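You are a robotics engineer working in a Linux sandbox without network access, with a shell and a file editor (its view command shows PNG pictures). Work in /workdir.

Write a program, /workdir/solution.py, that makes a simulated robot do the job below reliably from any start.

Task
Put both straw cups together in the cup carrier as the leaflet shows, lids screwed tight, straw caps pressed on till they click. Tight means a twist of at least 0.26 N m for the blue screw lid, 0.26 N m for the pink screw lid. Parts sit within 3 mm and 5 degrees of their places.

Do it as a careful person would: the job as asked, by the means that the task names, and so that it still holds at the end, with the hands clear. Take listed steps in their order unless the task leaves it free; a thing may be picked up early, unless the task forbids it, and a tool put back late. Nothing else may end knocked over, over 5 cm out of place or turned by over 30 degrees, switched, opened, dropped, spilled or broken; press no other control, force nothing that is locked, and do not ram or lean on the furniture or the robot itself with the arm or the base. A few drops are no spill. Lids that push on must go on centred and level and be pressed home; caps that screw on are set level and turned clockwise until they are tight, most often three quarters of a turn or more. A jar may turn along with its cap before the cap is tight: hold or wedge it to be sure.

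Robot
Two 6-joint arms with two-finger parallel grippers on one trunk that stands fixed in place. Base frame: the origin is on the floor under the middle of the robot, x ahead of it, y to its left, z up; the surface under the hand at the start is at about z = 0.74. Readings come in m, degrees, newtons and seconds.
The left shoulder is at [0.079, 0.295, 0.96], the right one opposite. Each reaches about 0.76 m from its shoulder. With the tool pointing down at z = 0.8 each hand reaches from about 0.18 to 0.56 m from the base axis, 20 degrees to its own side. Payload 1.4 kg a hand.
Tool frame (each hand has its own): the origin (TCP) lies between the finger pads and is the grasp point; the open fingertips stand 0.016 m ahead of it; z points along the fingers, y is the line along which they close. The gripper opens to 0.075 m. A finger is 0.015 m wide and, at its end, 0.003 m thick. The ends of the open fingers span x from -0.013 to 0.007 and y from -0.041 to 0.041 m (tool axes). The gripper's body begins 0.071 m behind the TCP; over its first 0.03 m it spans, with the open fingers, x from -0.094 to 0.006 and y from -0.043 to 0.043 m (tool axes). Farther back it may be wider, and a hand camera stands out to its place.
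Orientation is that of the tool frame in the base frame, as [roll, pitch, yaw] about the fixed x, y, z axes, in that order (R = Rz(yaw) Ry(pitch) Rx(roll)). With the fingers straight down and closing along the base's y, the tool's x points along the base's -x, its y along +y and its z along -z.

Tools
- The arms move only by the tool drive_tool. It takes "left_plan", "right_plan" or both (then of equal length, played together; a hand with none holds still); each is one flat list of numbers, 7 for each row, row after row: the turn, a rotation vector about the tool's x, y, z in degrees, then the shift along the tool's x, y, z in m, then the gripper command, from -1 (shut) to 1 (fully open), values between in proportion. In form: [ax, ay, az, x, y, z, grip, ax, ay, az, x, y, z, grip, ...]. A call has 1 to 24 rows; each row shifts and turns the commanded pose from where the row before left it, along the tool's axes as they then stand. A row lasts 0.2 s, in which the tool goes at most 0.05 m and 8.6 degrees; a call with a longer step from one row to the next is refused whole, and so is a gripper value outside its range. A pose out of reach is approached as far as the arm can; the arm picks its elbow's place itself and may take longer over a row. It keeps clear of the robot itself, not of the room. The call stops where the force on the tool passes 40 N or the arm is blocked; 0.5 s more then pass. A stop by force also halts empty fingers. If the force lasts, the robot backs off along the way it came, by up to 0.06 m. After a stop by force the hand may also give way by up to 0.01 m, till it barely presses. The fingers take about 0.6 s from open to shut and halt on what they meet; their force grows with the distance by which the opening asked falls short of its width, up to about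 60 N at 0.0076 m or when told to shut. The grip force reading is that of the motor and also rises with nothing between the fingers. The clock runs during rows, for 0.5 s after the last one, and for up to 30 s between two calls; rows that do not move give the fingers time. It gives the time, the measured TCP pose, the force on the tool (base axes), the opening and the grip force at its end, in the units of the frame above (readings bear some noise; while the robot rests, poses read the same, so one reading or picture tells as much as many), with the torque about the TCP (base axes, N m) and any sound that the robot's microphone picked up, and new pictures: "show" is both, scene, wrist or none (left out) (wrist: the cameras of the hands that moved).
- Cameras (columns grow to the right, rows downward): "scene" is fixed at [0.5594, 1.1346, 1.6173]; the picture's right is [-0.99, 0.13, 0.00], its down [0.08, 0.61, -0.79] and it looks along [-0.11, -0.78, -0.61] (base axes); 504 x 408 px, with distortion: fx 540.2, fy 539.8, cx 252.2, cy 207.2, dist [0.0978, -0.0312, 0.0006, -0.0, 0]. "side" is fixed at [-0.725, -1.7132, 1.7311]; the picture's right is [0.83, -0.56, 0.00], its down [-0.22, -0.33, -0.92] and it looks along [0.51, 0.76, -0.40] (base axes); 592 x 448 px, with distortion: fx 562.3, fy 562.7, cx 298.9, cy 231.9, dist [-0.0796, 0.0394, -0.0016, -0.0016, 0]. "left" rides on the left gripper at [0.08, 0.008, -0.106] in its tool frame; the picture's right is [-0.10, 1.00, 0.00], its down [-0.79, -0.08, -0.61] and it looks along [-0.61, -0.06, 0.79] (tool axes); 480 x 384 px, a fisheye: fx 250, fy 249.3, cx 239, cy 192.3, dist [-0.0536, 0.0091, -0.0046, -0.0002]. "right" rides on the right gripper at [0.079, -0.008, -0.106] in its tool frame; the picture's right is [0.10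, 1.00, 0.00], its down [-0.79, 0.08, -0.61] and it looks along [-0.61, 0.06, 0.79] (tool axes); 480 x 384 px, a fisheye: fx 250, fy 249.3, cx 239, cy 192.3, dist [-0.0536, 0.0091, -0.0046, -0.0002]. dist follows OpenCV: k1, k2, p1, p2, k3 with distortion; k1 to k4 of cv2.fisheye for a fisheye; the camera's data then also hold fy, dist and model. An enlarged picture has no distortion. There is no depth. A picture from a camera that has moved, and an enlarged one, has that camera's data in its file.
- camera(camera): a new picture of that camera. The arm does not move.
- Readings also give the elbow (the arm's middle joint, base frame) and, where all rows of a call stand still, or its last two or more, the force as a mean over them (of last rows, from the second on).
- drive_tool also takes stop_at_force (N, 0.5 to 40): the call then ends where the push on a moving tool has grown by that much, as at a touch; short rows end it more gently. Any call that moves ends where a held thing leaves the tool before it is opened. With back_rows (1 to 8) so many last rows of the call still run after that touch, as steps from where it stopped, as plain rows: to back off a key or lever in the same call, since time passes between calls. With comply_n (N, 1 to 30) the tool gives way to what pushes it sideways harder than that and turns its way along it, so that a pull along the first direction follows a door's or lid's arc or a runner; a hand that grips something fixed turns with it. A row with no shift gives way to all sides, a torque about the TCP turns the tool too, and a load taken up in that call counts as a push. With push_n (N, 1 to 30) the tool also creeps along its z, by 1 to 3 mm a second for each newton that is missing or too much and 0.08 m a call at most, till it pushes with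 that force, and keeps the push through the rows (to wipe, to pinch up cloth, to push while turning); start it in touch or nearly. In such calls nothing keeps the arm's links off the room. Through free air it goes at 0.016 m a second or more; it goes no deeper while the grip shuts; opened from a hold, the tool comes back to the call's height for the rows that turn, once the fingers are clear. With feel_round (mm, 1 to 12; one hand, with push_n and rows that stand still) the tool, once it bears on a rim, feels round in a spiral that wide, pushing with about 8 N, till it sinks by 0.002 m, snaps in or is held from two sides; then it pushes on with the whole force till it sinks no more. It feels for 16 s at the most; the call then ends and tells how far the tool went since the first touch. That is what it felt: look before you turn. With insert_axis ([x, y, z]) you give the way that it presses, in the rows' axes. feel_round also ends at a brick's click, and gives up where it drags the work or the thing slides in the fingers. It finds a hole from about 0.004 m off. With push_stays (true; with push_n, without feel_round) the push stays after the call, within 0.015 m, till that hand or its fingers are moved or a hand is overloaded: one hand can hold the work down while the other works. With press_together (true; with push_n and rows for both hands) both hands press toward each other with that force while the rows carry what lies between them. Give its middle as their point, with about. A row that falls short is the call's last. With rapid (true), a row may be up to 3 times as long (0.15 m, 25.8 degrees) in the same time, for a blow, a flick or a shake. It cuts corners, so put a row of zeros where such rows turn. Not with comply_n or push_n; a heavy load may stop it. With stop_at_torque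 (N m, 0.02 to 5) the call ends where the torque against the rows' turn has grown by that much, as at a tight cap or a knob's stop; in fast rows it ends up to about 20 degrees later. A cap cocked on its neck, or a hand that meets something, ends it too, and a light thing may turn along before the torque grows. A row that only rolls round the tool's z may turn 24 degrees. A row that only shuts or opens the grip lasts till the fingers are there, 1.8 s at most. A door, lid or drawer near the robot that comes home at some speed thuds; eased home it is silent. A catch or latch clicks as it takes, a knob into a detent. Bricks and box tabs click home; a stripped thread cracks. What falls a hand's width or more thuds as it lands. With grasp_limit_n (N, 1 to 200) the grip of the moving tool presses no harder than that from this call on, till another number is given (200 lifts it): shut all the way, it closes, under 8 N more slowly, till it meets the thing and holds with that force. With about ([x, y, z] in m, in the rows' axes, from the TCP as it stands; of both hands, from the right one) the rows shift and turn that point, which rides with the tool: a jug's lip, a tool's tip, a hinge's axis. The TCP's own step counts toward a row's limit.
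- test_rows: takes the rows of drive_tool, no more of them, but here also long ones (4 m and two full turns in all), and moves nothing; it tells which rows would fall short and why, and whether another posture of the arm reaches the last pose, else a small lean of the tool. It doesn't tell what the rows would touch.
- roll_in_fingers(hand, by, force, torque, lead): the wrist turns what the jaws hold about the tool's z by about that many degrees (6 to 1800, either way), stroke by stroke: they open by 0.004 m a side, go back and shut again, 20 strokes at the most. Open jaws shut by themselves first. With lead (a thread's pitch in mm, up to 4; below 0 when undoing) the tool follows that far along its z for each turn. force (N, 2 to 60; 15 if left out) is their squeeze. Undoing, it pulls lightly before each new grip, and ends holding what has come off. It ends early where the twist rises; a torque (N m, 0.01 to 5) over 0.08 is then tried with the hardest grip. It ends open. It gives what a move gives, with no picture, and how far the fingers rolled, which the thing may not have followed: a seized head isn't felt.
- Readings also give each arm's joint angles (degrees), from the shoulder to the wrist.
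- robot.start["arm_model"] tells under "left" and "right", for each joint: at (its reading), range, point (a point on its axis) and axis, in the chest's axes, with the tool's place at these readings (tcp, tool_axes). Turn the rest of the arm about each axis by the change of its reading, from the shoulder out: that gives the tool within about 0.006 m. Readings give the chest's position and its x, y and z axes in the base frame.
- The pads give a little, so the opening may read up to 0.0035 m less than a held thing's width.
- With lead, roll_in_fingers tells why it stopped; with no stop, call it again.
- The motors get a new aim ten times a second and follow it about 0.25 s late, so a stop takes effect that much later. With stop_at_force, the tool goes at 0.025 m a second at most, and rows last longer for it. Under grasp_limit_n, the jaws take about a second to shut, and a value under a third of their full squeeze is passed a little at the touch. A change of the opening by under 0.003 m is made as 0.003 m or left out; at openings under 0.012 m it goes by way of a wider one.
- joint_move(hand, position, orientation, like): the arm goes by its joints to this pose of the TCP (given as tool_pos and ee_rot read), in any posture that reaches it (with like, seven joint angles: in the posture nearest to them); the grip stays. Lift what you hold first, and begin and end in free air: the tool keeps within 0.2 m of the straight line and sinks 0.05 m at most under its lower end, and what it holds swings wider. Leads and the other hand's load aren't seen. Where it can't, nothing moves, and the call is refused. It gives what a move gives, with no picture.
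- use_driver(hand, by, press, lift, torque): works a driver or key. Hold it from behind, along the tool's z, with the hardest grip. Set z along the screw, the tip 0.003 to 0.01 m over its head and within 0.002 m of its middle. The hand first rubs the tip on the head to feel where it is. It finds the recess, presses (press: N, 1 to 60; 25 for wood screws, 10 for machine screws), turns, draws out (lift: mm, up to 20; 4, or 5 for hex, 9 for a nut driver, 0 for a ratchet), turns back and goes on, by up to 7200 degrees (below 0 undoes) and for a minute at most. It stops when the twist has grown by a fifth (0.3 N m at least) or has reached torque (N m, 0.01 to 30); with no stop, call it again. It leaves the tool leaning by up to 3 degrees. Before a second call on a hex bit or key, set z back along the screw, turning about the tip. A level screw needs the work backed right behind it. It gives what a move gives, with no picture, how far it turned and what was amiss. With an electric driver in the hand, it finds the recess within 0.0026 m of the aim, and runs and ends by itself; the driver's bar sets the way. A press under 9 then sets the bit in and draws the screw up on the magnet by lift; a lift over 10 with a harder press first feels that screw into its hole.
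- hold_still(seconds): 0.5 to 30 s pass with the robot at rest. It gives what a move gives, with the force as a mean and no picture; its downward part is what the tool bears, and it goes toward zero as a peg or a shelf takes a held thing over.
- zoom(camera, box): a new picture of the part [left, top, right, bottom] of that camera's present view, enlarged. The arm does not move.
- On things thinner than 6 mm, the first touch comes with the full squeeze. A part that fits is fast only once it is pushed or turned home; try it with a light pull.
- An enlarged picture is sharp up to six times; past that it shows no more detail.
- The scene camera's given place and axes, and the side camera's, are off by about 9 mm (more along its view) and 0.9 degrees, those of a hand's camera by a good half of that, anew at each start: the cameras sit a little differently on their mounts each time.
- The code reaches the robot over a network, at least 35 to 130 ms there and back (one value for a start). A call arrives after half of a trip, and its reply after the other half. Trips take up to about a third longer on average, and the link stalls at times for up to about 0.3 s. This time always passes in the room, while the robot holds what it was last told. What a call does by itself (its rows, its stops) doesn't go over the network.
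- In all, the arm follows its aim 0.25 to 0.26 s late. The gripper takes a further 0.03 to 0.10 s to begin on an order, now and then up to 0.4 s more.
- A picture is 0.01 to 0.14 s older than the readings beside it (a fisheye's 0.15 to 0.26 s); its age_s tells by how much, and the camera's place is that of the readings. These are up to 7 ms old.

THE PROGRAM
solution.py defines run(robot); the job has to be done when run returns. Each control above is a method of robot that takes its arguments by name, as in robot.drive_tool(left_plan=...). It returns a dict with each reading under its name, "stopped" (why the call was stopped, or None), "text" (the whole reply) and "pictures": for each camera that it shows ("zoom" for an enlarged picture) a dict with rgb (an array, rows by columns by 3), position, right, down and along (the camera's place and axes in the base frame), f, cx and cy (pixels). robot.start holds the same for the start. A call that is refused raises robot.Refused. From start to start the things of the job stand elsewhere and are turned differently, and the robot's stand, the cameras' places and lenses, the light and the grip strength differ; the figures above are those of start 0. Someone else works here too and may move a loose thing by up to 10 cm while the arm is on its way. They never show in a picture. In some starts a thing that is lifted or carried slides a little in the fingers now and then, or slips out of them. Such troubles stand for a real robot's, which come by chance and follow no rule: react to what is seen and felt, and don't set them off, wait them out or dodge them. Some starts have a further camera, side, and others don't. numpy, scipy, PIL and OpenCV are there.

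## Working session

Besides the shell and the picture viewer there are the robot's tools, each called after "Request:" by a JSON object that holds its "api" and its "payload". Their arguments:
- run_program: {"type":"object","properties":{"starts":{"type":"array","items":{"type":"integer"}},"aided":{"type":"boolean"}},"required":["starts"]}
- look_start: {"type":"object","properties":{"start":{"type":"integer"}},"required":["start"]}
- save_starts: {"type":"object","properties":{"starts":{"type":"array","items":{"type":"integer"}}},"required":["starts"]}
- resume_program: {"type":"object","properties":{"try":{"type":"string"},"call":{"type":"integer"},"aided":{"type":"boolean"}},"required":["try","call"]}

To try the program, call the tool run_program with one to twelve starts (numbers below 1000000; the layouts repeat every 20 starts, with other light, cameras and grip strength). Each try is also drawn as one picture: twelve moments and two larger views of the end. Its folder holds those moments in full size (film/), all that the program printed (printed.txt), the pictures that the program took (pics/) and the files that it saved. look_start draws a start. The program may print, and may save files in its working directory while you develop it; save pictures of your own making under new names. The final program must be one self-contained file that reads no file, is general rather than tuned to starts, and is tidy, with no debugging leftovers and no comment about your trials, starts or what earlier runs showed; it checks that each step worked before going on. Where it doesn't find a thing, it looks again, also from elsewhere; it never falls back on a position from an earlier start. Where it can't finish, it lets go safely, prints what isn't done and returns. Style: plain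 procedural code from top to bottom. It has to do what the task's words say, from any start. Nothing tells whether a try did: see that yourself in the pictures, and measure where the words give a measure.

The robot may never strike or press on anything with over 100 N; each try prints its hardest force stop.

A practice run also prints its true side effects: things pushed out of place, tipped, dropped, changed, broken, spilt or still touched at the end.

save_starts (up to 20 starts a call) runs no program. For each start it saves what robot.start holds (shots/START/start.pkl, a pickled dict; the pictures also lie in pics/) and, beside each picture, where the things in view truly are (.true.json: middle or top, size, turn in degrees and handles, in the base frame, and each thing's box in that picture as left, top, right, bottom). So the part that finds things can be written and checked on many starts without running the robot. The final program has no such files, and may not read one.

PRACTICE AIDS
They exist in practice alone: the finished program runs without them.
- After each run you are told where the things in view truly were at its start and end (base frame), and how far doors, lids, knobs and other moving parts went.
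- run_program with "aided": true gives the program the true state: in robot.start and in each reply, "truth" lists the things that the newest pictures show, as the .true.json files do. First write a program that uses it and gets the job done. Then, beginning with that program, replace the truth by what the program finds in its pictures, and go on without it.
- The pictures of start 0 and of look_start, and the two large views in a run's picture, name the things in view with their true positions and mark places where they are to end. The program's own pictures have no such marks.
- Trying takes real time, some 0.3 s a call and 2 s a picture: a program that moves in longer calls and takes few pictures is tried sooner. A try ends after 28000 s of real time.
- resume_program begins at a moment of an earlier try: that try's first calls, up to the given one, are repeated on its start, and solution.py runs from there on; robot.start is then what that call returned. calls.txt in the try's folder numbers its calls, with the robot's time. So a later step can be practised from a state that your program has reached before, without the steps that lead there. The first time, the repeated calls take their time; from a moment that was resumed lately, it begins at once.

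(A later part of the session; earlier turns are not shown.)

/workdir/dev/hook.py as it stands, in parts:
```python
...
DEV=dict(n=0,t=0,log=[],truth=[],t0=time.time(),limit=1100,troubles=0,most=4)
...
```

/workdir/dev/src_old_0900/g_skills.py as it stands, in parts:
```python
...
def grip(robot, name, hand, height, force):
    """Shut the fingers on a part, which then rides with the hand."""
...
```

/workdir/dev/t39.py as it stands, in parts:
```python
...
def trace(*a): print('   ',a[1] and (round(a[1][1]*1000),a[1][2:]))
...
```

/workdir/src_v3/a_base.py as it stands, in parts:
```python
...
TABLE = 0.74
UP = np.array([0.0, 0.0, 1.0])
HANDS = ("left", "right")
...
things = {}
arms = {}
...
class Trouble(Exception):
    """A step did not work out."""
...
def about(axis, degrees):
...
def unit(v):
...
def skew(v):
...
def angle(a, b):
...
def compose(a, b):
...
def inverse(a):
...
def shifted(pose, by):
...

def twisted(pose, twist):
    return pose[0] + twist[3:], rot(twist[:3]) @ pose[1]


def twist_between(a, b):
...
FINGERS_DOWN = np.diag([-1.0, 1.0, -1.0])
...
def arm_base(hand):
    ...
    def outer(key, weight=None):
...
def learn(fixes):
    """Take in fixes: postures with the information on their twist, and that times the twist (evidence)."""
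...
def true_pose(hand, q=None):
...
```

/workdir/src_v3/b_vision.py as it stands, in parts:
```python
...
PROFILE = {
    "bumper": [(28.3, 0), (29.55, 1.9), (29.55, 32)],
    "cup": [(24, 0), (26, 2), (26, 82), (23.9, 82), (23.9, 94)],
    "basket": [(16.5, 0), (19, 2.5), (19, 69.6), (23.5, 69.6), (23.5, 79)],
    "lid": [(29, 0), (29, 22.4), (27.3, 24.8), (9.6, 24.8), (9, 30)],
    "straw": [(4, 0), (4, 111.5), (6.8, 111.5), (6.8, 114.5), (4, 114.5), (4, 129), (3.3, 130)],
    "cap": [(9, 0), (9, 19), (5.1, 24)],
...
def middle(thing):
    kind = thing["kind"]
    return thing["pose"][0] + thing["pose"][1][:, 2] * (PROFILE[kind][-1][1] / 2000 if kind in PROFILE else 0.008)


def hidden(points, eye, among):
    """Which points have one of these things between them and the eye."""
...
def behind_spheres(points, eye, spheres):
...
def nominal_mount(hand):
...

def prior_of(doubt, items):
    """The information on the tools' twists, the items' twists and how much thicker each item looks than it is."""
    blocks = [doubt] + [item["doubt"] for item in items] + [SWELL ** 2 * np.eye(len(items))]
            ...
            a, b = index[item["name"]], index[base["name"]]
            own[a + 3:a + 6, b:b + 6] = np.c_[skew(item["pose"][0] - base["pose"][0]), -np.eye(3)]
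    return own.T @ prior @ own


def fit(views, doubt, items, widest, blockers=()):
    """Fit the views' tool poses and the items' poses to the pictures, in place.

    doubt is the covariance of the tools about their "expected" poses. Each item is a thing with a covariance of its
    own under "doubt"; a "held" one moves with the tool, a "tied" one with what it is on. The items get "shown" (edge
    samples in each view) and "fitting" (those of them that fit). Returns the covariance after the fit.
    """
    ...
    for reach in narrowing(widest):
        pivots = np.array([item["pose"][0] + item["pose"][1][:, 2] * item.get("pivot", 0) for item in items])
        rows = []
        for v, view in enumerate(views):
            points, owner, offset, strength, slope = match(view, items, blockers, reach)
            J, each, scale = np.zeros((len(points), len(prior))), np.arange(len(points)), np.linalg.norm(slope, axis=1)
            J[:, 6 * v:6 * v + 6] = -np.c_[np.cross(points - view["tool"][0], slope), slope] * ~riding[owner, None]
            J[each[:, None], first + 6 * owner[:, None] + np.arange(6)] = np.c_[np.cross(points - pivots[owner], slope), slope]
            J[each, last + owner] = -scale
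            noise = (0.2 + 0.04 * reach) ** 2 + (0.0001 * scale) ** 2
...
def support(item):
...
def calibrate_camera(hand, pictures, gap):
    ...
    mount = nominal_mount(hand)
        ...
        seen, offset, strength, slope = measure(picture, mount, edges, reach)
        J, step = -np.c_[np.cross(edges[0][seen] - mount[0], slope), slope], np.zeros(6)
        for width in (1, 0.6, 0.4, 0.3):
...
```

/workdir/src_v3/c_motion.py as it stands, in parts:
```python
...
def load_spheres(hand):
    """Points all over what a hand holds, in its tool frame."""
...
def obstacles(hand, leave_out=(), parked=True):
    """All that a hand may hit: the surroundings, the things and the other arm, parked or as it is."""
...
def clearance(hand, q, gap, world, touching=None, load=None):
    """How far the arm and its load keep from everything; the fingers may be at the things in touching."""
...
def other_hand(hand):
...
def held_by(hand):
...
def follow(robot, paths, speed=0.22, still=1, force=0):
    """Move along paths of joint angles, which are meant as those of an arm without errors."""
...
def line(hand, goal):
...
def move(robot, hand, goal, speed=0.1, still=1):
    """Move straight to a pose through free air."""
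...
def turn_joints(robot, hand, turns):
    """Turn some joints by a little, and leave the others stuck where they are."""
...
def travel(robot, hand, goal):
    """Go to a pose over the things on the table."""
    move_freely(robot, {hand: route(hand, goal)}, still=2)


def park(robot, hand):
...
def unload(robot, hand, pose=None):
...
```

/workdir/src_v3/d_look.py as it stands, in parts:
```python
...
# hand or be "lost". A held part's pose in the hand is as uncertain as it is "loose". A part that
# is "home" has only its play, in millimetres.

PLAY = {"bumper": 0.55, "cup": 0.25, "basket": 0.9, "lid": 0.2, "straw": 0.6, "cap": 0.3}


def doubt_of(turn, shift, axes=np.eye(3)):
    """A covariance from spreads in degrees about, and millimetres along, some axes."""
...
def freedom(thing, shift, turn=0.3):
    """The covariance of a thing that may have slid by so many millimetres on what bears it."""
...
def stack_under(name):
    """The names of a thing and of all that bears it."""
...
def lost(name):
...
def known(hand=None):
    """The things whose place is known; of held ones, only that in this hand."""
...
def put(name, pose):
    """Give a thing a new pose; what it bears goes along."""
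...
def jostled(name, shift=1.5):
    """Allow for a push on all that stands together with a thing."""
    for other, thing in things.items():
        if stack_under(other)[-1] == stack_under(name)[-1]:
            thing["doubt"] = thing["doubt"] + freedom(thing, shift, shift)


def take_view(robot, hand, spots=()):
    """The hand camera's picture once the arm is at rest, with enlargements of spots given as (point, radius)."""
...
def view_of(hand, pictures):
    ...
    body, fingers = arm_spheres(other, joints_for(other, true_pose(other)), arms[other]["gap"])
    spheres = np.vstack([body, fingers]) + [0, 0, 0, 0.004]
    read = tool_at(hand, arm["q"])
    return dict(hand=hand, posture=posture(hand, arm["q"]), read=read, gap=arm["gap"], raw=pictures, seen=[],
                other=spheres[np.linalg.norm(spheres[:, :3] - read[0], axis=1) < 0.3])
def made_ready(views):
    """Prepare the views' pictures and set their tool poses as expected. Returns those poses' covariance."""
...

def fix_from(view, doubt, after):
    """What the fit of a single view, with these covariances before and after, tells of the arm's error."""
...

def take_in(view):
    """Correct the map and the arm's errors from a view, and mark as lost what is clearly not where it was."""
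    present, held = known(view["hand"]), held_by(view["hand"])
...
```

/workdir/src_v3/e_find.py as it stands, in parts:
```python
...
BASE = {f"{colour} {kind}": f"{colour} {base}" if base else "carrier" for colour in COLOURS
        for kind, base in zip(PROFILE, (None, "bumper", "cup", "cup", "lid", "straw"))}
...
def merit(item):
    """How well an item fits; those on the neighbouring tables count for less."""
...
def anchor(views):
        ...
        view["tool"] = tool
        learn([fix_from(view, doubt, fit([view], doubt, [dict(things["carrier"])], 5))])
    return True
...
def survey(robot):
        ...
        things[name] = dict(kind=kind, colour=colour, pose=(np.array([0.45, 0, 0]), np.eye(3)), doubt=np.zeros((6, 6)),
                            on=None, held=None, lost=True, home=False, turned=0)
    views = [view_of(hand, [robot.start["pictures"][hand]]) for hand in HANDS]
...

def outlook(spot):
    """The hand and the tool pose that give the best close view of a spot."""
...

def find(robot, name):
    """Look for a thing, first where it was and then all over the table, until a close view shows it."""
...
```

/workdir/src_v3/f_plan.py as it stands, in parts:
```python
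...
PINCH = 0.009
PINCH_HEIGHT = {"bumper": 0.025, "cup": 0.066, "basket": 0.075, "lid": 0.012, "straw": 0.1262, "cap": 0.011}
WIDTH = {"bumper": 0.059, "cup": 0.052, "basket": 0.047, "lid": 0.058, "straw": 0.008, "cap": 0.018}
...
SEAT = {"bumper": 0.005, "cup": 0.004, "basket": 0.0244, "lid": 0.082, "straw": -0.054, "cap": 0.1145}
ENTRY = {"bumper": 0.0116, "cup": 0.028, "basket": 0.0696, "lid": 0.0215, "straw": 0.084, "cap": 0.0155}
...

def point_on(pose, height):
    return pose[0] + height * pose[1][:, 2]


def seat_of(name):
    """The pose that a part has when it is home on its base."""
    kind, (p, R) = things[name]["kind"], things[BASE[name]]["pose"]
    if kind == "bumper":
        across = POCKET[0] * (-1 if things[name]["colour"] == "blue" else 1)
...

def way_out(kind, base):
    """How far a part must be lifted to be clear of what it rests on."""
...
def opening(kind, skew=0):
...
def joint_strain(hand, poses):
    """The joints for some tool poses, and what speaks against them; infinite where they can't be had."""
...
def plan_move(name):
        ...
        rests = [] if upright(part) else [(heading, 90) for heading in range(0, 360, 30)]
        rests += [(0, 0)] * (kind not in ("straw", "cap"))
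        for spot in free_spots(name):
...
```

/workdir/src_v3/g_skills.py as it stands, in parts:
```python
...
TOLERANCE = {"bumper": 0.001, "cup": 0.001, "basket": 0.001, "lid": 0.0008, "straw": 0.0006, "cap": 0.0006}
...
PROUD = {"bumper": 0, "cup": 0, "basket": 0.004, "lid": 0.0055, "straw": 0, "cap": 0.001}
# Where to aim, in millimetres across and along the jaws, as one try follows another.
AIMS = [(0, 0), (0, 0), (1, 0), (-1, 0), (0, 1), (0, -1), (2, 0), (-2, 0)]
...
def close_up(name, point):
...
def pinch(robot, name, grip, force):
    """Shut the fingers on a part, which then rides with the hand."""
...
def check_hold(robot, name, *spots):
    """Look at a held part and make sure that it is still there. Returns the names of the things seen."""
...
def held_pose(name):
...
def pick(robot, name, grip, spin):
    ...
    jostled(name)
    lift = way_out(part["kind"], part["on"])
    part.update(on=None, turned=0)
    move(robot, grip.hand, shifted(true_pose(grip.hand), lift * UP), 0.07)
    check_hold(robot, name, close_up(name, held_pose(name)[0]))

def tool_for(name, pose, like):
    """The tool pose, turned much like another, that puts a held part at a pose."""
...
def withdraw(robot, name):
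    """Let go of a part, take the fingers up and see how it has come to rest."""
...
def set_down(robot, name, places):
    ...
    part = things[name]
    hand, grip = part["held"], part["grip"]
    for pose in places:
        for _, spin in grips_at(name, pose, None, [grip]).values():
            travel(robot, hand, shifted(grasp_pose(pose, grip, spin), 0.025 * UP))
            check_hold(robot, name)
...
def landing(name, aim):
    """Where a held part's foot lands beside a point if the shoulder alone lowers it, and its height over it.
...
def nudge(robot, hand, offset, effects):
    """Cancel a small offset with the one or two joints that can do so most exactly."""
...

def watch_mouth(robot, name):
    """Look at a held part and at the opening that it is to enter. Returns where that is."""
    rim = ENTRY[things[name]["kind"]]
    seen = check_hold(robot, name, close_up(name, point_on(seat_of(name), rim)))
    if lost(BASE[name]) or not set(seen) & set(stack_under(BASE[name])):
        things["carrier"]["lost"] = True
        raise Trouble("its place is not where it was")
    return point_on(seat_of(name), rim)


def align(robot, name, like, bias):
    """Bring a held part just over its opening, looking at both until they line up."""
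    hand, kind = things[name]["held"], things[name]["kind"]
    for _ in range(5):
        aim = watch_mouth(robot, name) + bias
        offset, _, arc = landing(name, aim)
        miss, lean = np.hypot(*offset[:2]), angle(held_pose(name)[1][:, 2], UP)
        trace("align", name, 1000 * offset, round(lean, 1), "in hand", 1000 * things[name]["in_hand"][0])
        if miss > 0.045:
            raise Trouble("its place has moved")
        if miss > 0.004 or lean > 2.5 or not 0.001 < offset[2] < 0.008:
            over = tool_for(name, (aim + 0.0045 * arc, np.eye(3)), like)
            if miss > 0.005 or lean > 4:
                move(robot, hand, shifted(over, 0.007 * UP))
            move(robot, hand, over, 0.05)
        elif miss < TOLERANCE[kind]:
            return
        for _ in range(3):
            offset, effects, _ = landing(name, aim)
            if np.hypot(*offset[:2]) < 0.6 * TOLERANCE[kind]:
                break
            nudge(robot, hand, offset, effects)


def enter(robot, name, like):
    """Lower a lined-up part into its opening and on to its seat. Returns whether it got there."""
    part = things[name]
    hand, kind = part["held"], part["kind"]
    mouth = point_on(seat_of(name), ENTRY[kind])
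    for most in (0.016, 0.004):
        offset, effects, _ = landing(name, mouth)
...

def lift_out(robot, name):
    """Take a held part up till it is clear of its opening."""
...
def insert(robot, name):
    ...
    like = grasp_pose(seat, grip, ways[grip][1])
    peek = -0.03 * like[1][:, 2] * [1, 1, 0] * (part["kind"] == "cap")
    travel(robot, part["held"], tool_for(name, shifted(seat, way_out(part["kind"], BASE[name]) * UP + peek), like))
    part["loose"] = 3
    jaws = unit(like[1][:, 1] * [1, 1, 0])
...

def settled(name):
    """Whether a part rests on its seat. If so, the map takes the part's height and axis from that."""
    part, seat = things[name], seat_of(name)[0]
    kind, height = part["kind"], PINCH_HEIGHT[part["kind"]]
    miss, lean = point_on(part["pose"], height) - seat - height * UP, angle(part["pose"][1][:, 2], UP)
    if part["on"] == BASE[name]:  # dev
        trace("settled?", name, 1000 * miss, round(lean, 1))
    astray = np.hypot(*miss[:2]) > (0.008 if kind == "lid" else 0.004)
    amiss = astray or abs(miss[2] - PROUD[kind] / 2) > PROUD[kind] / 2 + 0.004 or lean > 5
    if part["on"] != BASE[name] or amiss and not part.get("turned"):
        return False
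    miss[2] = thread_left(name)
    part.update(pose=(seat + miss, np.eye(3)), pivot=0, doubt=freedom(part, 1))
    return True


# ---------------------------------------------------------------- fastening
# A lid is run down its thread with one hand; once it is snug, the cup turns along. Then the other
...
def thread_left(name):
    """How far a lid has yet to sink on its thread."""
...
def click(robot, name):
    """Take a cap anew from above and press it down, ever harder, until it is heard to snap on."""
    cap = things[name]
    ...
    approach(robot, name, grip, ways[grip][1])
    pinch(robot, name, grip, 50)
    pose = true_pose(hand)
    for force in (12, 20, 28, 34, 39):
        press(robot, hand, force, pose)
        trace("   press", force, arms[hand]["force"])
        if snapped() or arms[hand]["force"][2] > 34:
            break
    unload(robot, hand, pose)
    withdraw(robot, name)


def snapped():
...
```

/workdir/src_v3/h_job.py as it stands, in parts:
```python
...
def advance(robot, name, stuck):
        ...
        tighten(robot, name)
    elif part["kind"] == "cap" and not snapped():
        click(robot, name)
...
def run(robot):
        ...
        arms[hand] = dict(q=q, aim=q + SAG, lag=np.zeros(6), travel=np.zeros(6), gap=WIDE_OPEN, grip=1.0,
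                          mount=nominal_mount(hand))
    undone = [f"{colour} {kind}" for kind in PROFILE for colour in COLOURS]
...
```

```bash
cd /workdir; python3 - <<'E'
import re
def sub(path, old, new, count=1):
    s=open(path).read()
    assert s.count(old)>=1, (path, old)
    assert count!=1 or s.count(old)==1, (path, old, s.count(old))
    open(path,'w').write(s.replace(old,new))

# geometry
sub('src/f_plan.py','''def point_on(pose, height):
    return pose[0] + height * pose[1][:, 2]


''','')
sub('src/a_base.py','''def twisted(pose, twist):''','''def point_on(pose, height):
    return pose[0] + height * pose[1][:, 2]


def twisted(pose, twist):''')

# vision
sub('src/b_vision.py','''[(4, 0), (4, 111.5), (6.8, 111.5), (6.8, 114.5), (4, 114.5), (4, 129), (3.3, 130)]''',
 '''[(3.95, 0), (3.95, 111.5), (6.7, 112.3), (6.7, 114.5), (3.95, 114.5), (3.95, 129), (3.3, 130)]''')
sub('src/b_vision.py','''    return thing["pose"][0] + thing["pose"][1][:, 2] * (PROFILE[kind][-1][1] / 2000 if kind in PROFILE else 0.008)''',
'''    return point_on(thing["pose"], PROFILE[kind][-1][1] / 2000 if kind in PROFILE else 0.008)''')
sub('src/b_vision.py','''def prior_of(doubt, items):''','''def pivot_of(item):
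    return point_on(item["pose"], item.get("pivot", 0))


def leverage(points, slope, pivot):
    """How the offsets at some points change with a twist about a pivot."""
    return np.c_[np.cross(points - pivot, slope), slope]


def prior_of(doubt, items):''')
sub('src/b_vision.py','''            own[a + 3:a + 6, b:b + 6] = np.c_[skew(item["pose"][0] - base["pose"][0]), -np.eye(3)]''',
'''            own[a:a + 2, b:b + 2] = -np.eye(2)
            own[a + 3:a + 6, b:b + 6] = np.c_[skew(pivot_of(item) - pivot_of(base)), -np.eye(3)]''')
sub('src/b_vision.py','''        pivots = np.array([item["pose"][0] + item["pose"][1][:, 2] * item.get("pivot", 0) for item in items])
        rows = []
''','''        pivots, rows = np.array([pivot_of(item) for item in items]), []
''')
sub('src/b_vision.py','''            J[:, 6 * v:6 * v + 6] = -np.c_[np.cross(points - view["tool"][0], slope), slope] * ~riding[owner, None]
            J[each[:, None], first + 6 * owner[:, None] + np.arange(6)] = np.c_[np.cross(points - pivots[owner], slope), slope]
''','''            J[:, :6] = leverage(points, slope, views[0]["tool"][0]) * riding[owner, None]
            J[:, 6 * v:6 * v + 6] -= leverage(points, slope, view["tool"][0])
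            J[each[:, None], first + 6 * owner[:, None] + np.arange(6)] = leverage(points, slope, pivots[owner])
''')
sub('src/b_vision.py','''own under "doubt"; a "held" one moves with the tool, a "tied" one with what it is on. The items get "shown" (edge
    samples in each view) and "fitting" (those of them that fit). Returns the covariance after the fit.''',
'''own under "doubt"; a "held" one moves with the first tool, a "tied" one with what it is on. The items get "shown"
    (edge samples in each view) and "fitting" (those of them that fit). Returns the covariance after the fit.''')
sub('src/b_vision.py','''J, step = -np.c_[np.cross(edges[0][seen] - mount[0], slope), slope], np.zeros(6)''','''J, step = -leverage(edges[0][seen], slope, mount[0]), np.zeros(6)''')

# motion
sub('src/c_motion.py','''    """Go to a pose over the things on the table."""
''','''    """Go to a pose over the things on the table."""
    arms[hand]["watching"] = False
''')

# look
sub('src/d_look.py','''# is "home" has only its play, in millimetres.

PLAY = {"bumper": 0.55, "cup": 0.25, "basket": 0.9, "lid": 0.2, "straw": 0.6, "cap": 0.3}
''','''# is "home" has only its play, in millimetres; a straw can also sway about the hole in its lid.
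# One camera can't tell how far off a slender part is, so both hands look at those.

PLAY = {"bumper": 0.55, "cup": 0.25, "basket": 0.9, "lid": 0.2, "straw": 0.6, "cap": 0.3}
STRAW_PIVOT = 0.079
SLENDER = ("straw", "cap")
''')
sub('src/d_look.py','''    """Allow for a push on all that stands together with a thing."""
    for other, thing in things.items():
        if stack_under(other)[-1] == stack_under(name)[-1]:
            thing["doubt"] = thing["doubt"] + freedom(thing, shift, shift)
''','''    """Allow for a push on all that stands together with a thing."""
    for other, thing in things.items():
        if stack_under(other)[-1] == stack_under(name)[-1]:
            sway = 1.5 * shift * (thing["kind"] == "straw" and thing["home"] and other in stack_under(name))
            thing["doubt"] = thing["doubt"] + freedom(thing, shift, shift) + doubt_of([sway, sway, 0], [0] * 3)
''')
sub('src/d_look.py','''    spheres = np.vstack([body, fingers]) + [0, 0, 0, 0.004]
''','''    spheres = np.vstack([body + [0, 0, 0, 0.004], fingers + [0, 0, 0, 0.0015]])
''')
sub('src/d_look.py','''gap=arm["gap"], raw=pictures, seen=[],''','''gap=arm["gap"], raw=pictures,''')
s=open('src/d_look.py').read()
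i=s.index('def fix_from'); 
s=s[:i]+'''def fixes_from(views, doubt, after):
    """What a fit, with these covariances before and after, tells of each arm's error."""
    fixes = []
    for i, view in enumerate(views):
        own = np.s_[6 * i:6 * i + 6, 6 * i:6 * i + 6]
        information = np.linalg.inv(after[own]) - np.linalg.inv(doubt[own])
        surprise = np.linalg.solve(doubt[own], twist_between(view["expected"], view["tool"]))
        fixes.append(dict(view["posture"], information=information,
                          evidence=information @ twist_between(view["read"], view["tool"]) + surprise))
    return fixes


def trial_item(views, name, slide=0, turn=0):
    """A copy of a thing to be fitted; a held one may have slid or turned between the fingers."""
    item, view, both = dict(things[name], name=name), views[0], len(views) > 1
    kind = item["kind"]
    if item["home"] and not item["held"]:
        doubt = freedom(item, PLAY[kind]) + doubt_of([0] * 3, UP * (kind == "lid"))
        if kind == "straw":
            doubt[:2, :2] = item["doubt"][:2, :2] + np.radians(0.6 if both else 0.1) ** 2 * np.eye(2)
        return dict(item, tied=True, doubt=doubt, pivot=STRAW_PIVOT * (kind == "straw"))
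    if not item["held"]:
        return dict(item, doubt=item["doubt"] + freedom(item, 0.3, 0.1))
    (p, R), turned, loose = item["in_hand"], about("y", turn), max(item["loose"], 0.5 * both)
    item["pose"] = compose(view["tool"], (PINCH * UP + turned @ (p - slide * R[:, 2] - PINCH * UP), turned @ R))
    axis, jaws = item["pose"][1][:, 2], view["tool"][1][:, 1]
    blind = unit(pivot_of(item) - compose(view["tool"], view["mount"])[0]) * (kind in SLENDER and not both)
    across = block_diag(np.eye(3) - np.outer(axis, axis), np.eye(3) - np.outer(blind, blind))
    item["doubt"] = across @ doubt_of(loose * np.array([0.4, 1.5, 0.4]), loose * np.array([0.6, 0.3, 0.6]), view["tool"][1]) @ across
    if kind == "bumper":
        item["squeeze"] = np.eye(3) - np.outer(jaws, jaws) * max(0, 1 - view["gap"] / WIDTH["bumper"])
    return item


def find_in_hand(view, name):
    """Try several ways in which a held part may have slipped, and keep the one that fits best."""
    doubt, best, others = made_ready([view]), None, list(known().values())
    for slide, turn in ((0, 0), (0.005, 0), (0.011, 0), (-0.005, 0), (0, 5), (0, -5), (0, 13), (0, -13), (0, 25), (0, -25)):
        item = trial_item([view], name, slide, turn)
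        fit([dict(view)], doubt, [item], 7, others)
        if best is None or merit(item) > merit(best) + 0.08:
            best = item
        if support(best) > 0.75:
            break
    trace("   in hand", name, round(support(best), 2), best["shown"], slide, turn)
    if support(best) > 0.3:
        things[name]["in_hand"] = compose(inverse(view["tool"]), best["pose"])


def find_nearby(view, name, others):
    """Seek a thing a little way from where it was. Returns whether it is there."""
    thing = things[name]
    item = dict(thing, doubt=thing["doubt"] + freedom(thing, 6, 3))
    fit([dict(view, expected=view["tool"])], doubt_of([0.1] * 3, [0.5] * 3), [item], 16, others)
    if support(item) < 0.5 or item["shown"][0] < 20:
        return False
    put(name, item["pose"])
    jostled(name, 2)
    return True


def take_in(views):
    """Correct the map and the arms' errors from views, and mark as lost what is clearly not where it was.

    What the first view's hand holds is fitted too. Returns the names of the things that are seen.
    """
    present, held = known(views[0]["hand"]), held_by(views[0]["hand"])
    blockers = [present.pop("leaflet")] if "leaflet" in present else []
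    names = sorted(present, key=lambda name: len(stack_under(name)))
    for name in names:
        if things[name]["home"] and not things[name]["held"]:
            things[name]["pose"] = home_pose(name)
    if held and things[held]["loose"] > 1:
        find_in_hand(views[0], held)
    missing, widest, seen = {}, 7, []
    for _ in range(4):
        doubt = made_ready(views)
        items = [trial_item(views, name) for name in names if not set(stack_under(name)) & set(missing)]
        if not items:
            return seen
        after = fit(views, doubt, items, widest, blockers)
        poor = [item for item in items if item["shown"].sum() >= 24 and support(item) < 0.3 and not item.get("tied")]
        fitting, shown = (sum(item[key] for item in items) for key in ("fitting", "shown"))
        if poor and widest == 7 and (fitting < 0.4 * shown).any():
            widest = 16
            continue
        for item in poor:
            others = blockers + [other for other in items if other is not item]
            if item["held"] or not find_nearby(views[item["shown"].argmax()], item["name"], others):
                missing[item["name"]] = item
        if not poor:
            break
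    trace("   missing", {name: (item["shown"], round(support(item), 2)) for name, item in missing.items()}) if missing else 0
    learn(fixes_from(views, doubt, after))
    for i, item in enumerate(items, len(views)):
        name, shown = item["name"], item["shown"].sum() >= 10 and support(item) >= 0.3
        seen += [name] * bool(shown)
        if shown and item["held"]:
            things[name].update(pose=item["pose"], in_hand=compose(inverse(views[0]["tool"]), item["pose"]), loose=0.05)
        elif shown or "carrier" in stack_under(name) and (item.get("tied") or not item["on"]):
            put(name, item["pose"])
            things[name]["doubt"] = after[6 * i:6 * i + 6, 6 * i:6 * i + 6]
    for name, item in missing.items():
        if seen and item["shown"].sum() >= 40 and support(item) < 0.17 and not item["on"] and not item["held"]:
            things[name]["lost"] = True
    return seen


def look(robot, hand, *spots):
    """Take a hand's view into the map, and the other's if that is watching. Returns the names of the things seen."""
    hands = [hand] + [other_hand(hand)] * arms[other_hand(hand)]["watching"]
    return take_in([take_view(robot, each, spots) for each in hands])


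'''
open('src/d_look.py','w').write(s)

# find
sub('src/e_find.py','''learn([fix_from(view, doubt, fit([view], doubt, [dict(things["carrier"])], 5))])''','''learn(fixes_from([view], doubt, fit([view], doubt, [dict(things["carrier"])], 5)))''')
sub('src/e_find.py','''            take_in(view)
''','''            take_in([view])
''')
s=open('src/e_find.py').read()
i=s.index('def outlook'); j=s.index('def find(')
s=s[:i]+'''def outlooks(hand, spot, world):
    """Tool poses that give a close view of a spot: for each, what speaks against it, the pose and the camera's place."""
    others = [thing for thing in known().values() if np.linalg.norm(middle(thing) - spot) > 0.01]
    load, out = load_spheres(hand), spot - arm_base(hand)
    for tip, turn, height in product((0, 15, 30, 45), (0, -35, 35, -80, 80), (0.17, 0.24, 0.31)):
        R = about("z", np.degrees(np.arctan2(out[1], out[0])) + turn) @ about("y", -tip) @ FINGERS_DOWN
        sight, behind = R @ about("y", -13)[:, 2], R @ arms[hand]["mount"][0]
        eye = spot + sight * (TABLE + height + behind[2] - spot[2]) / sight[2]
        cost, joints = joint_strain(hand, [(eye - behind, R)])
        if cost < np.inf and clearance(hand, joints[0], arms[hand]["gap"], world, load=load) > 0.025:
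            cost += 40 * np.linalg.norm(eye - spot) + 6 * hidden(spot[None], eye, others)[0]
            yield cost + abs(joints[0] - arms[hand]["q"]).max() / 60, (eye - behind, R), eye


def outlook(spot):
    """The hand and the tool pose that give the best close view of a spot."""
    hands = [hand for hand in HANDS if held_by(hand)] or HANDS
    options = [(cost, hand, pose) for hand in hands for cost, pose, _ in outlooks(hand, spot, obstacles(hand))]
    return min(options, key=lambda option: option[0], default=(0, None, None))[1:]


def stand_by(robot, name):
    """Have the idle hand watch a held part over its seat from another side."""
    holder, seat, options = things[name]["held"], seat_of(name), []
    hand, spot = other_hand(holder), point_on(seat, PROFILE[things[name]["kind"]][-1][1] / 1000)
    world, drop = obstacles(hand, parked=False), np.r_[seat[0] - held_pose(name)[0], 0]
    world["arm"] = [np.vstack([spheres, spheres + drop]) + [0, 0, 0, 0.015] for spheres in world["arm"]]
    first_sight = unit(spot - compose(true_pose(holder), arms[holder]["mount"])[0])
    for cost, pose, eye in outlooks(hand, spot, world):
        cost += 12 * (unit(spot - eye) @ first_sight) ** 2 + ((angle(eye - spot, UP) - 55) / 12) ** 2
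        options.append((cost + 10 * behind_spheres(spot[None], eye, world["arm"][0])[0], pose))
        trace("OPT", options[-1][0], np.linalg.norm(eye - spot), angle(eye - spot, UP), angle(spot - eye, first_sight)) if DEV.get("opt") else 0
    if options:
        travel(robot, hand, min(options, key=lambda option: option[0])[1])
        arms[hand]["watching"] = True


'''+s[j:]
open('src/e_find.py','w').write(s)

# plan
sub('src/f_plan.py','''    """The pose that a part has when it is home on its base."""
    kind, (p, R) = things[name]["kind"], things[BASE[name]]["pose"]
''','''    """The pose in which a part is to be set on its base."""
    kind, (p, R) = things[name]["kind"], things[BASE[name]]["pose"]
    if kind == "cap":
        return point_on((p, R), SEAT[kind]), R
''')
sub('src/f_plan.py','''def way_out(kind, base):''','''def home_pose(name):
    """The pose of a part that is home: a lid may be high on its thread, and a straw keeps its lean."""
    p, R = seat_of(name)
    if things[name]["kind"] == "straw":
        R = things[name]["pose"][1]
        p = p + STRAW_PIVOT * (UP - R[:, 2])
    return p + thread_left(name) * UP, R


def mouth_of(name):
    """The pose in which a part meets its opening; for a cap that is on, that in which it rests on an upright straw."""
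    if things[name]["on"]:
        return shifted(seat_of(BASE[name]), (SEAT["cap"] + PROUD["cap"]) * UP)
    seat = seat_of(name)
    return point_on(seat, ENTRY[things[name]["kind"]]), seat[1]


def way_out(kind, base):''')
sub('src/f_plan.py','''(kind not in ("straw", "cap"))''','''(kind not in SLENDER)''')

# skills
sub('src/g_skills.py','''    lift = way_out(part["kind"], part["on"])
    part.update(on=None, turned=0)
    move(robot, grip.hand, shifted(true_pose(grip.hand), lift * UP), 0.07)
''','''    lift = way_out(part["kind"], part["on"]) * (part["pose"][1][:, 2] if part["on"] == BASE[name] else UP)
    part.update(on=None, turned=0)
    move(robot, grip.hand, shifted(true_pose(grip.hand), lift), 0.07)
''')
sub('src/g_skills.py','''    hand, grip = part["held"], part["grip"]
    for pose in places:
''','''    hand, grip = part["held"], part["grip"]
    park(robot, other_hand(hand))
    for pose in places:
''')
s=open('src/g_skills.py').read()
i=s.index('def watch_mouth'); j=s.index('def lift_out')
s=s[:i]+'''def watch_mouth(robot, name):
    """Look at a held part and at the opening that it is to enter. Returns the pose in which it meets that."""
    seen = check_hold(robot, name, close_up(name, mouth_of(name)[0]))
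    if lost(BASE[name]) or not set(seen) & set(stack_under(BASE[name])):
        things["carrier"]["lost"] = True
        raise Trouble("its place is not where it was")
    return mouth_of(name)


def align(robot, name, like, bias=0):
    """Bring a held part just over its opening, looking at both until they line up."""
    hand, kind = things[name]["held"], things[name]["kind"]
    for _ in range(5):
        aim, R = shifted(watch_mouth(robot, name), bias)
        offset, _, arc = landing(name, aim)
        miss, lean = np.hypot(*offset[:2]), angle(held_pose(name)[1][:, 2], R[:, 2])
        trace("align", name, 1000 * offset, round(lean, 1), "in hand", 1000 * point_on(things[name]["in_hand"], things[name]["pivot"]))
        if miss > 0.045:
            raise Trouble("its place has moved")
        if miss > 0.004 or lean > 2.5 or not 0.001 < offset[2] < 0.008:
            over = tool_for(name, (aim + 0.0045 * arc, R), like)
            if (miss > 0.005 or lean > 4) and not things[name]["on"]:
                move(robot, hand, shifted(over, 0.007 * UP))
            move(robot, hand, over, 0.05)
        elif miss < TOLERANCE[kind]:
            return
        for _ in range(3):
            offset, effects, _ = landing(name, aim)
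            if np.hypot(*offset[:2]) < 0.6 * TOLERANCE[kind]:
                break
            nudge(robot, hand, offset, effects)


def sink(robot, name, depth):
    """Lower a lined-up part by the shoulder alone, to so deep in its opening."""
    for most in (0.016, 0.004):
        offset, effects, _ = landing(name, mouth_of(name)[0])
        if depth + offset[2] > 0.0015:
            turn_joints(robot, things[name]["held"], np.eye(6)[1] * -min(depth + offset[2], most) / effects[1, 2])


def enter(robot, name, like):
    """Lower a lined-up part into its opening and on to its seat. Returns whether it got there."""
    part = things[name]
    hand, kind = part["held"], part["kind"]
    for depth in STAGES[kind]:
        if depth == STAGES[kind][0]:
            sink(robot, name, depth)
        else:
            follow(robot, {hand: line(hand, tool_for(name, shifted(mouth_of(name), -depth * UP), like))}, 0.05)
        part["loose"] = 0.7
        jostled(BASE[name], 0.7)
        miss = -watch_mouth(robot, name)[0] + held_pose(name)[0]
        trace("entering", name, 1000 * miss, arms[hand]["force"])
        if miss[2] > -max(0.0015, depth - 0.008) or np.hypot(*miss[:2]) > 0.005 + 0.08 * max(0, depth - 0.016):
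            return False
    for slack in (0.003, 0.006):
        follow(robot, {hand: line(hand, tool_for(name, shifted(seat_of(name), -0.001 * UP), like))}, 0.06)
        trace("down", name, 1000 * (held_pose(name)[0] - seat_of(name)[0]), arms[hand]["force"])
        if (held_pose(name)[0] - seat_of(name)[0])[2] < PROUD[kind] + slack:
            return True
    return False


'''+s[j:]
open('src/g_skills.py','w').write(s)
sub('src/g_skills.py','''# Where to aim, in''','''# The depths at which a part is looked at as it goes in.
STAGES = {"bumper": (0.006,), "cup": (0.006, 0.016), "basket": (0.006, 0.016), "lid": (0.006,),
          "straw": (0.006, 0.016, 0.074), "cap": (0.006,)}
# Where to aim, in''')
sub('src/g_skills.py','''    peek = -0.03 * like[1][:, 2] * [1, 1, 0] * (part["kind"] == "cap")
    travel(robot, part["held"], tool_for(name, shifted(seat, way_out(part["kind"], BASE[name]) * UP + peek), like))
''','''    travel(robot, part["held"], tool_for(name, shifted(seat, way_out(part["kind"], BASE[name]) * UP), like))
    if part["kind"] in SLENDER:
        stand_by(robot, name)
''')
s=open('src/g_skills.py').read()
i=s.index('def settled'); j=s.index('# ---------------------------------------------------------------- fastening')
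s=s[:i]+'''def settled(name):
    """Whether a part rests on its seat. If so, the map takes the part's height and axis from that."""
    part, seat = things[name], seat_of(name)
    kind = part["kind"]
    height = STRAW_PIVOT if kind == "straw" else PINCH_HEIGHT[kind]
    miss, lean = point_on(part["pose"], height) - point_on(seat, height), angle(part["pose"][1][:, 2], seat[1][:, 2])
    if part["on"] == BASE[name]:  # dev
        trace("settled?", name, 1000 * miss, round(lean, 1), round(angle(part["pose"][1][:, 2], UP), 1))
    astray = np.hypot(*miss[:2]) > (0.008 if kind == "lid" else 0.004)
    amiss = astray or abs(miss[2] - PROUD[kind] / 2) > PROUD[kind] / 2 + 0.004 or lean > (8 if kind in SLENDER else 5)
    if part["on"] != BASE[name] or amiss and not part["turned"]:
        return False
    part.update(pose=shifted(home_pose(name), miss * [1, 1, 0]), pivot=0, doubt=freedom(part, 1))
    return True


'''+s[j:]
open('src/g_skills.py','w').write(s)
sub('src/g_skills.py','''    """Take a cap anew from above and press it down, ever harder, until it is heard to snap on."""''',
'''    """Take a cap anew from above, set its straw upright and press, ever harder, until the cap is heard to snap on."""''')
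sub('src/g_skills.py','''    pinch(robot, name, grip, 50)
    pose = true_pose(hand)
''','''    pinch(robot, name, grip, 50)
    stand_by(robot, name)
    align(robot, name, true_pose(hand))
    sink(robot, name, 0.0005)
    things[BASE[name]]["pose"], pose = seat_of(BASE[name]), true_pose(hand)
''')
sub('src/g_skills.py','''    unload(robot, hand, pose)
    withdraw(robot, name)
''','''    unload(robot, hand, pose)
    cap["pressed"] += 1
    withdraw(robot, name)
''')
sub('src/e_find.py','''home=False, turned=0)''','''home=False, turned=0, pressed=0)''')
sub('src/h_job.py','''    elif part["kind"] == "cap" and not snapped():''','''    elif part["kind"] == "cap" and (not snapped() or angle(part["pose"][1][:, 2], UP) > 1 + part["pressed"]):''')
sub('src/h_job.py','''mount=nominal_mount(hand))''','''mount=nominal_mount(hand), watching=False)''')
E
cat dev/t29.py dev/common.py; tail -5 src/f_plan.py; tail -5 src/g_skills.py; tail -3 src/e_find.py
```

```text
exec(open('/workdir/dev/load.py').read())
_fit=fit; LAST={}
def fit(views,doubt,items,*a):
    r=_fit(views,doubt,items,*a); LAST['items']=items
    if V and len(items)>1:
        d=twist_between(views[0]['expected'],views[0]['tool']); print('   fit',a[0],np.r_[np.degrees(d[:3]),1000*d[3:]].round(1),'prior',np.r_[np.degrees(np.diag(doubt)[:3]**.5),1000*np.diag(doubt)[3:]**.5].round(1),brief(items))
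    return r
def brief(items): return ' '.join(f"{i['name'].replace('blue ','b').replace('pink ','p')}:{i['shown'][0]}/{support(i):.1f}" for i in items if i['shown'][0]>=15)
def load_view(path):
    st,v,tr=pickle.load(open(path,'rb')); set_state(st); v.setdefault('other',np.zeros((0,4)))
    return v,tr
def marked(v,k,items,size=480,crop=None):
    pic=v['pictures'][k]; cam=compose(v['tool'],v['mount'])
    P,own,off,st,sl=match(dict(v,pictures=[pic]),items,[],2)
    h,w=pic['rgb'].shape[:2]; c,r=crop or (np.array([w,h])/2,max(h,w)/2); sc=size/2/r
    M=np.array([[sc,0,size/2-c[0]*sc],[0,sc,size/2-c[1]*sc]]); im=cv2.warpAffine(pic['rgb'][:,:,::-1].copy(),M,(size,size),flags=cv2.INTER_CUBIC)
    for u,o,g in zip(pixels(pic,cam,P),off,st): cv2.circle(im,tuple(np.round((M@[*u,1])*16).astype(int)),18,(0,255,0) if g>0 and abs(o)<1 else (255,0,0),-1,cv2.LINE_AA,4)
    return im[::-1,::-1].copy()
if __name__=='__main__' and sys.argv[0].endswith('t29.py'):
    tiles=[]
    for n in [a for a in sys.argv[2:] if a[0]!='-']:
        v,tr=load_view(f'/workdir/runs/{sys.argv[1]}/view_{int(n.rstrip("zb")):03d}.pkl'); t0=time.time(); m=take_in(v)
        items=[trial_item(v,k) for k in known(v['hand']) if k!='leaflet']
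        print(n,f'{time.time()-t0:.2f}s',brief(LAST['items']),m)
        if n[-1]!='z': tiles.append(marked(v,0,items,480))
        if n[-1] in 'zb': tiles.append(marked(v,len(v['pictures'])-1,items,480))
    mont(tiles,'/workdir/v/s.jpg',min(3,len(tiles)),480)
np.set_printoptions(precision=2,suppress=True,linewidth=170,legacy='1.25')
def init_arms(r):
    errors.clear();things.clear()
    for h in HANDS:
        q=joints_read(r,h)
        arms[h]=dict(q=q,aim=q+SAG,lag=np.zeros(6),travel=np.zeros(6),mount=nominal_mount(h),balance=np.ones(3,np.float32),gap=.075,grip=1.)
def from_truth(truth):
    out={}
    for t in truth:
        n=t['name']; kind=n.split()[-1]; c=np.array(t['centre'])
        if kind not in (*PROFILE,'carrier','stand','leaflet'): continue
        col=n.split()[0] if n[:4] in COLOURS else 'wood' if kind=='stand' else 'white'
        R=about('z',t['yaw']); p=np.array([c[0],c[1],t['foot_top_z'][0]])
        if kind=='cap' and t['tilt']>45: R=R@about('y',-90); p=c-R[:,2]*.012
        if kind=='leaflet': p=p+R@[0,-.0965,0]; R=R@about('x',60)
        if kind=='stand': R=R
        name=f'{col} {kind}' if col in COLOURS else kind
        if kind=='basket': name='pink basket' if 'blue basket' in out else 'blue basket'
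        out[name]=dict(kind=kind,colour=col,pose=(p,R),on='stand' if kind=='straw' else None,held=None,lost=False,home=False,turned=0)
        out[name]['doubt']=freedom(out[name],.5,.5)
    if 'stand' not in out:
        for t in out.values(): t['on']=None
    return out
def draw(pic,camera,items,sc=2):
    im=cv2.resize(pic['rgb'][:,:,::-1],None,fx=sc,fy=sc,interpolation=cv2.INTER_CUBIC)
    for o in items:
        W=edges_of(o,camera[0])[0]; ok=~hidden(W,camera[0],items)&((W-camera[0])@camera[1][:,2]>.02)
        for u in pixels(pic,camera,W[ok]):
            if 0<=u[0]<pic['rgb'].shape[1]-1 and 0<=u[1]<pic['rgb'].shape[0]-1 and ('free' not in pic or pic['free'][int(u[1]+.5),int(u[0]+.5)]): cv2.circle(im,tuple(np.round(((u+.5)*sc-.5)*16).astype(int)),14,(0,255,255) if o.get('held') else (0,255,0),-1,cv2.LINE_AA,4)
    return im
    if not options:
        raise Trouble("there is no room for both hands")
    return max(options)[2:]



def snapped():
    return any("snap" in sound or "click" in sound for sound in heard)


    raise Trouble(f"the {name} is nowhere to be seen")
```

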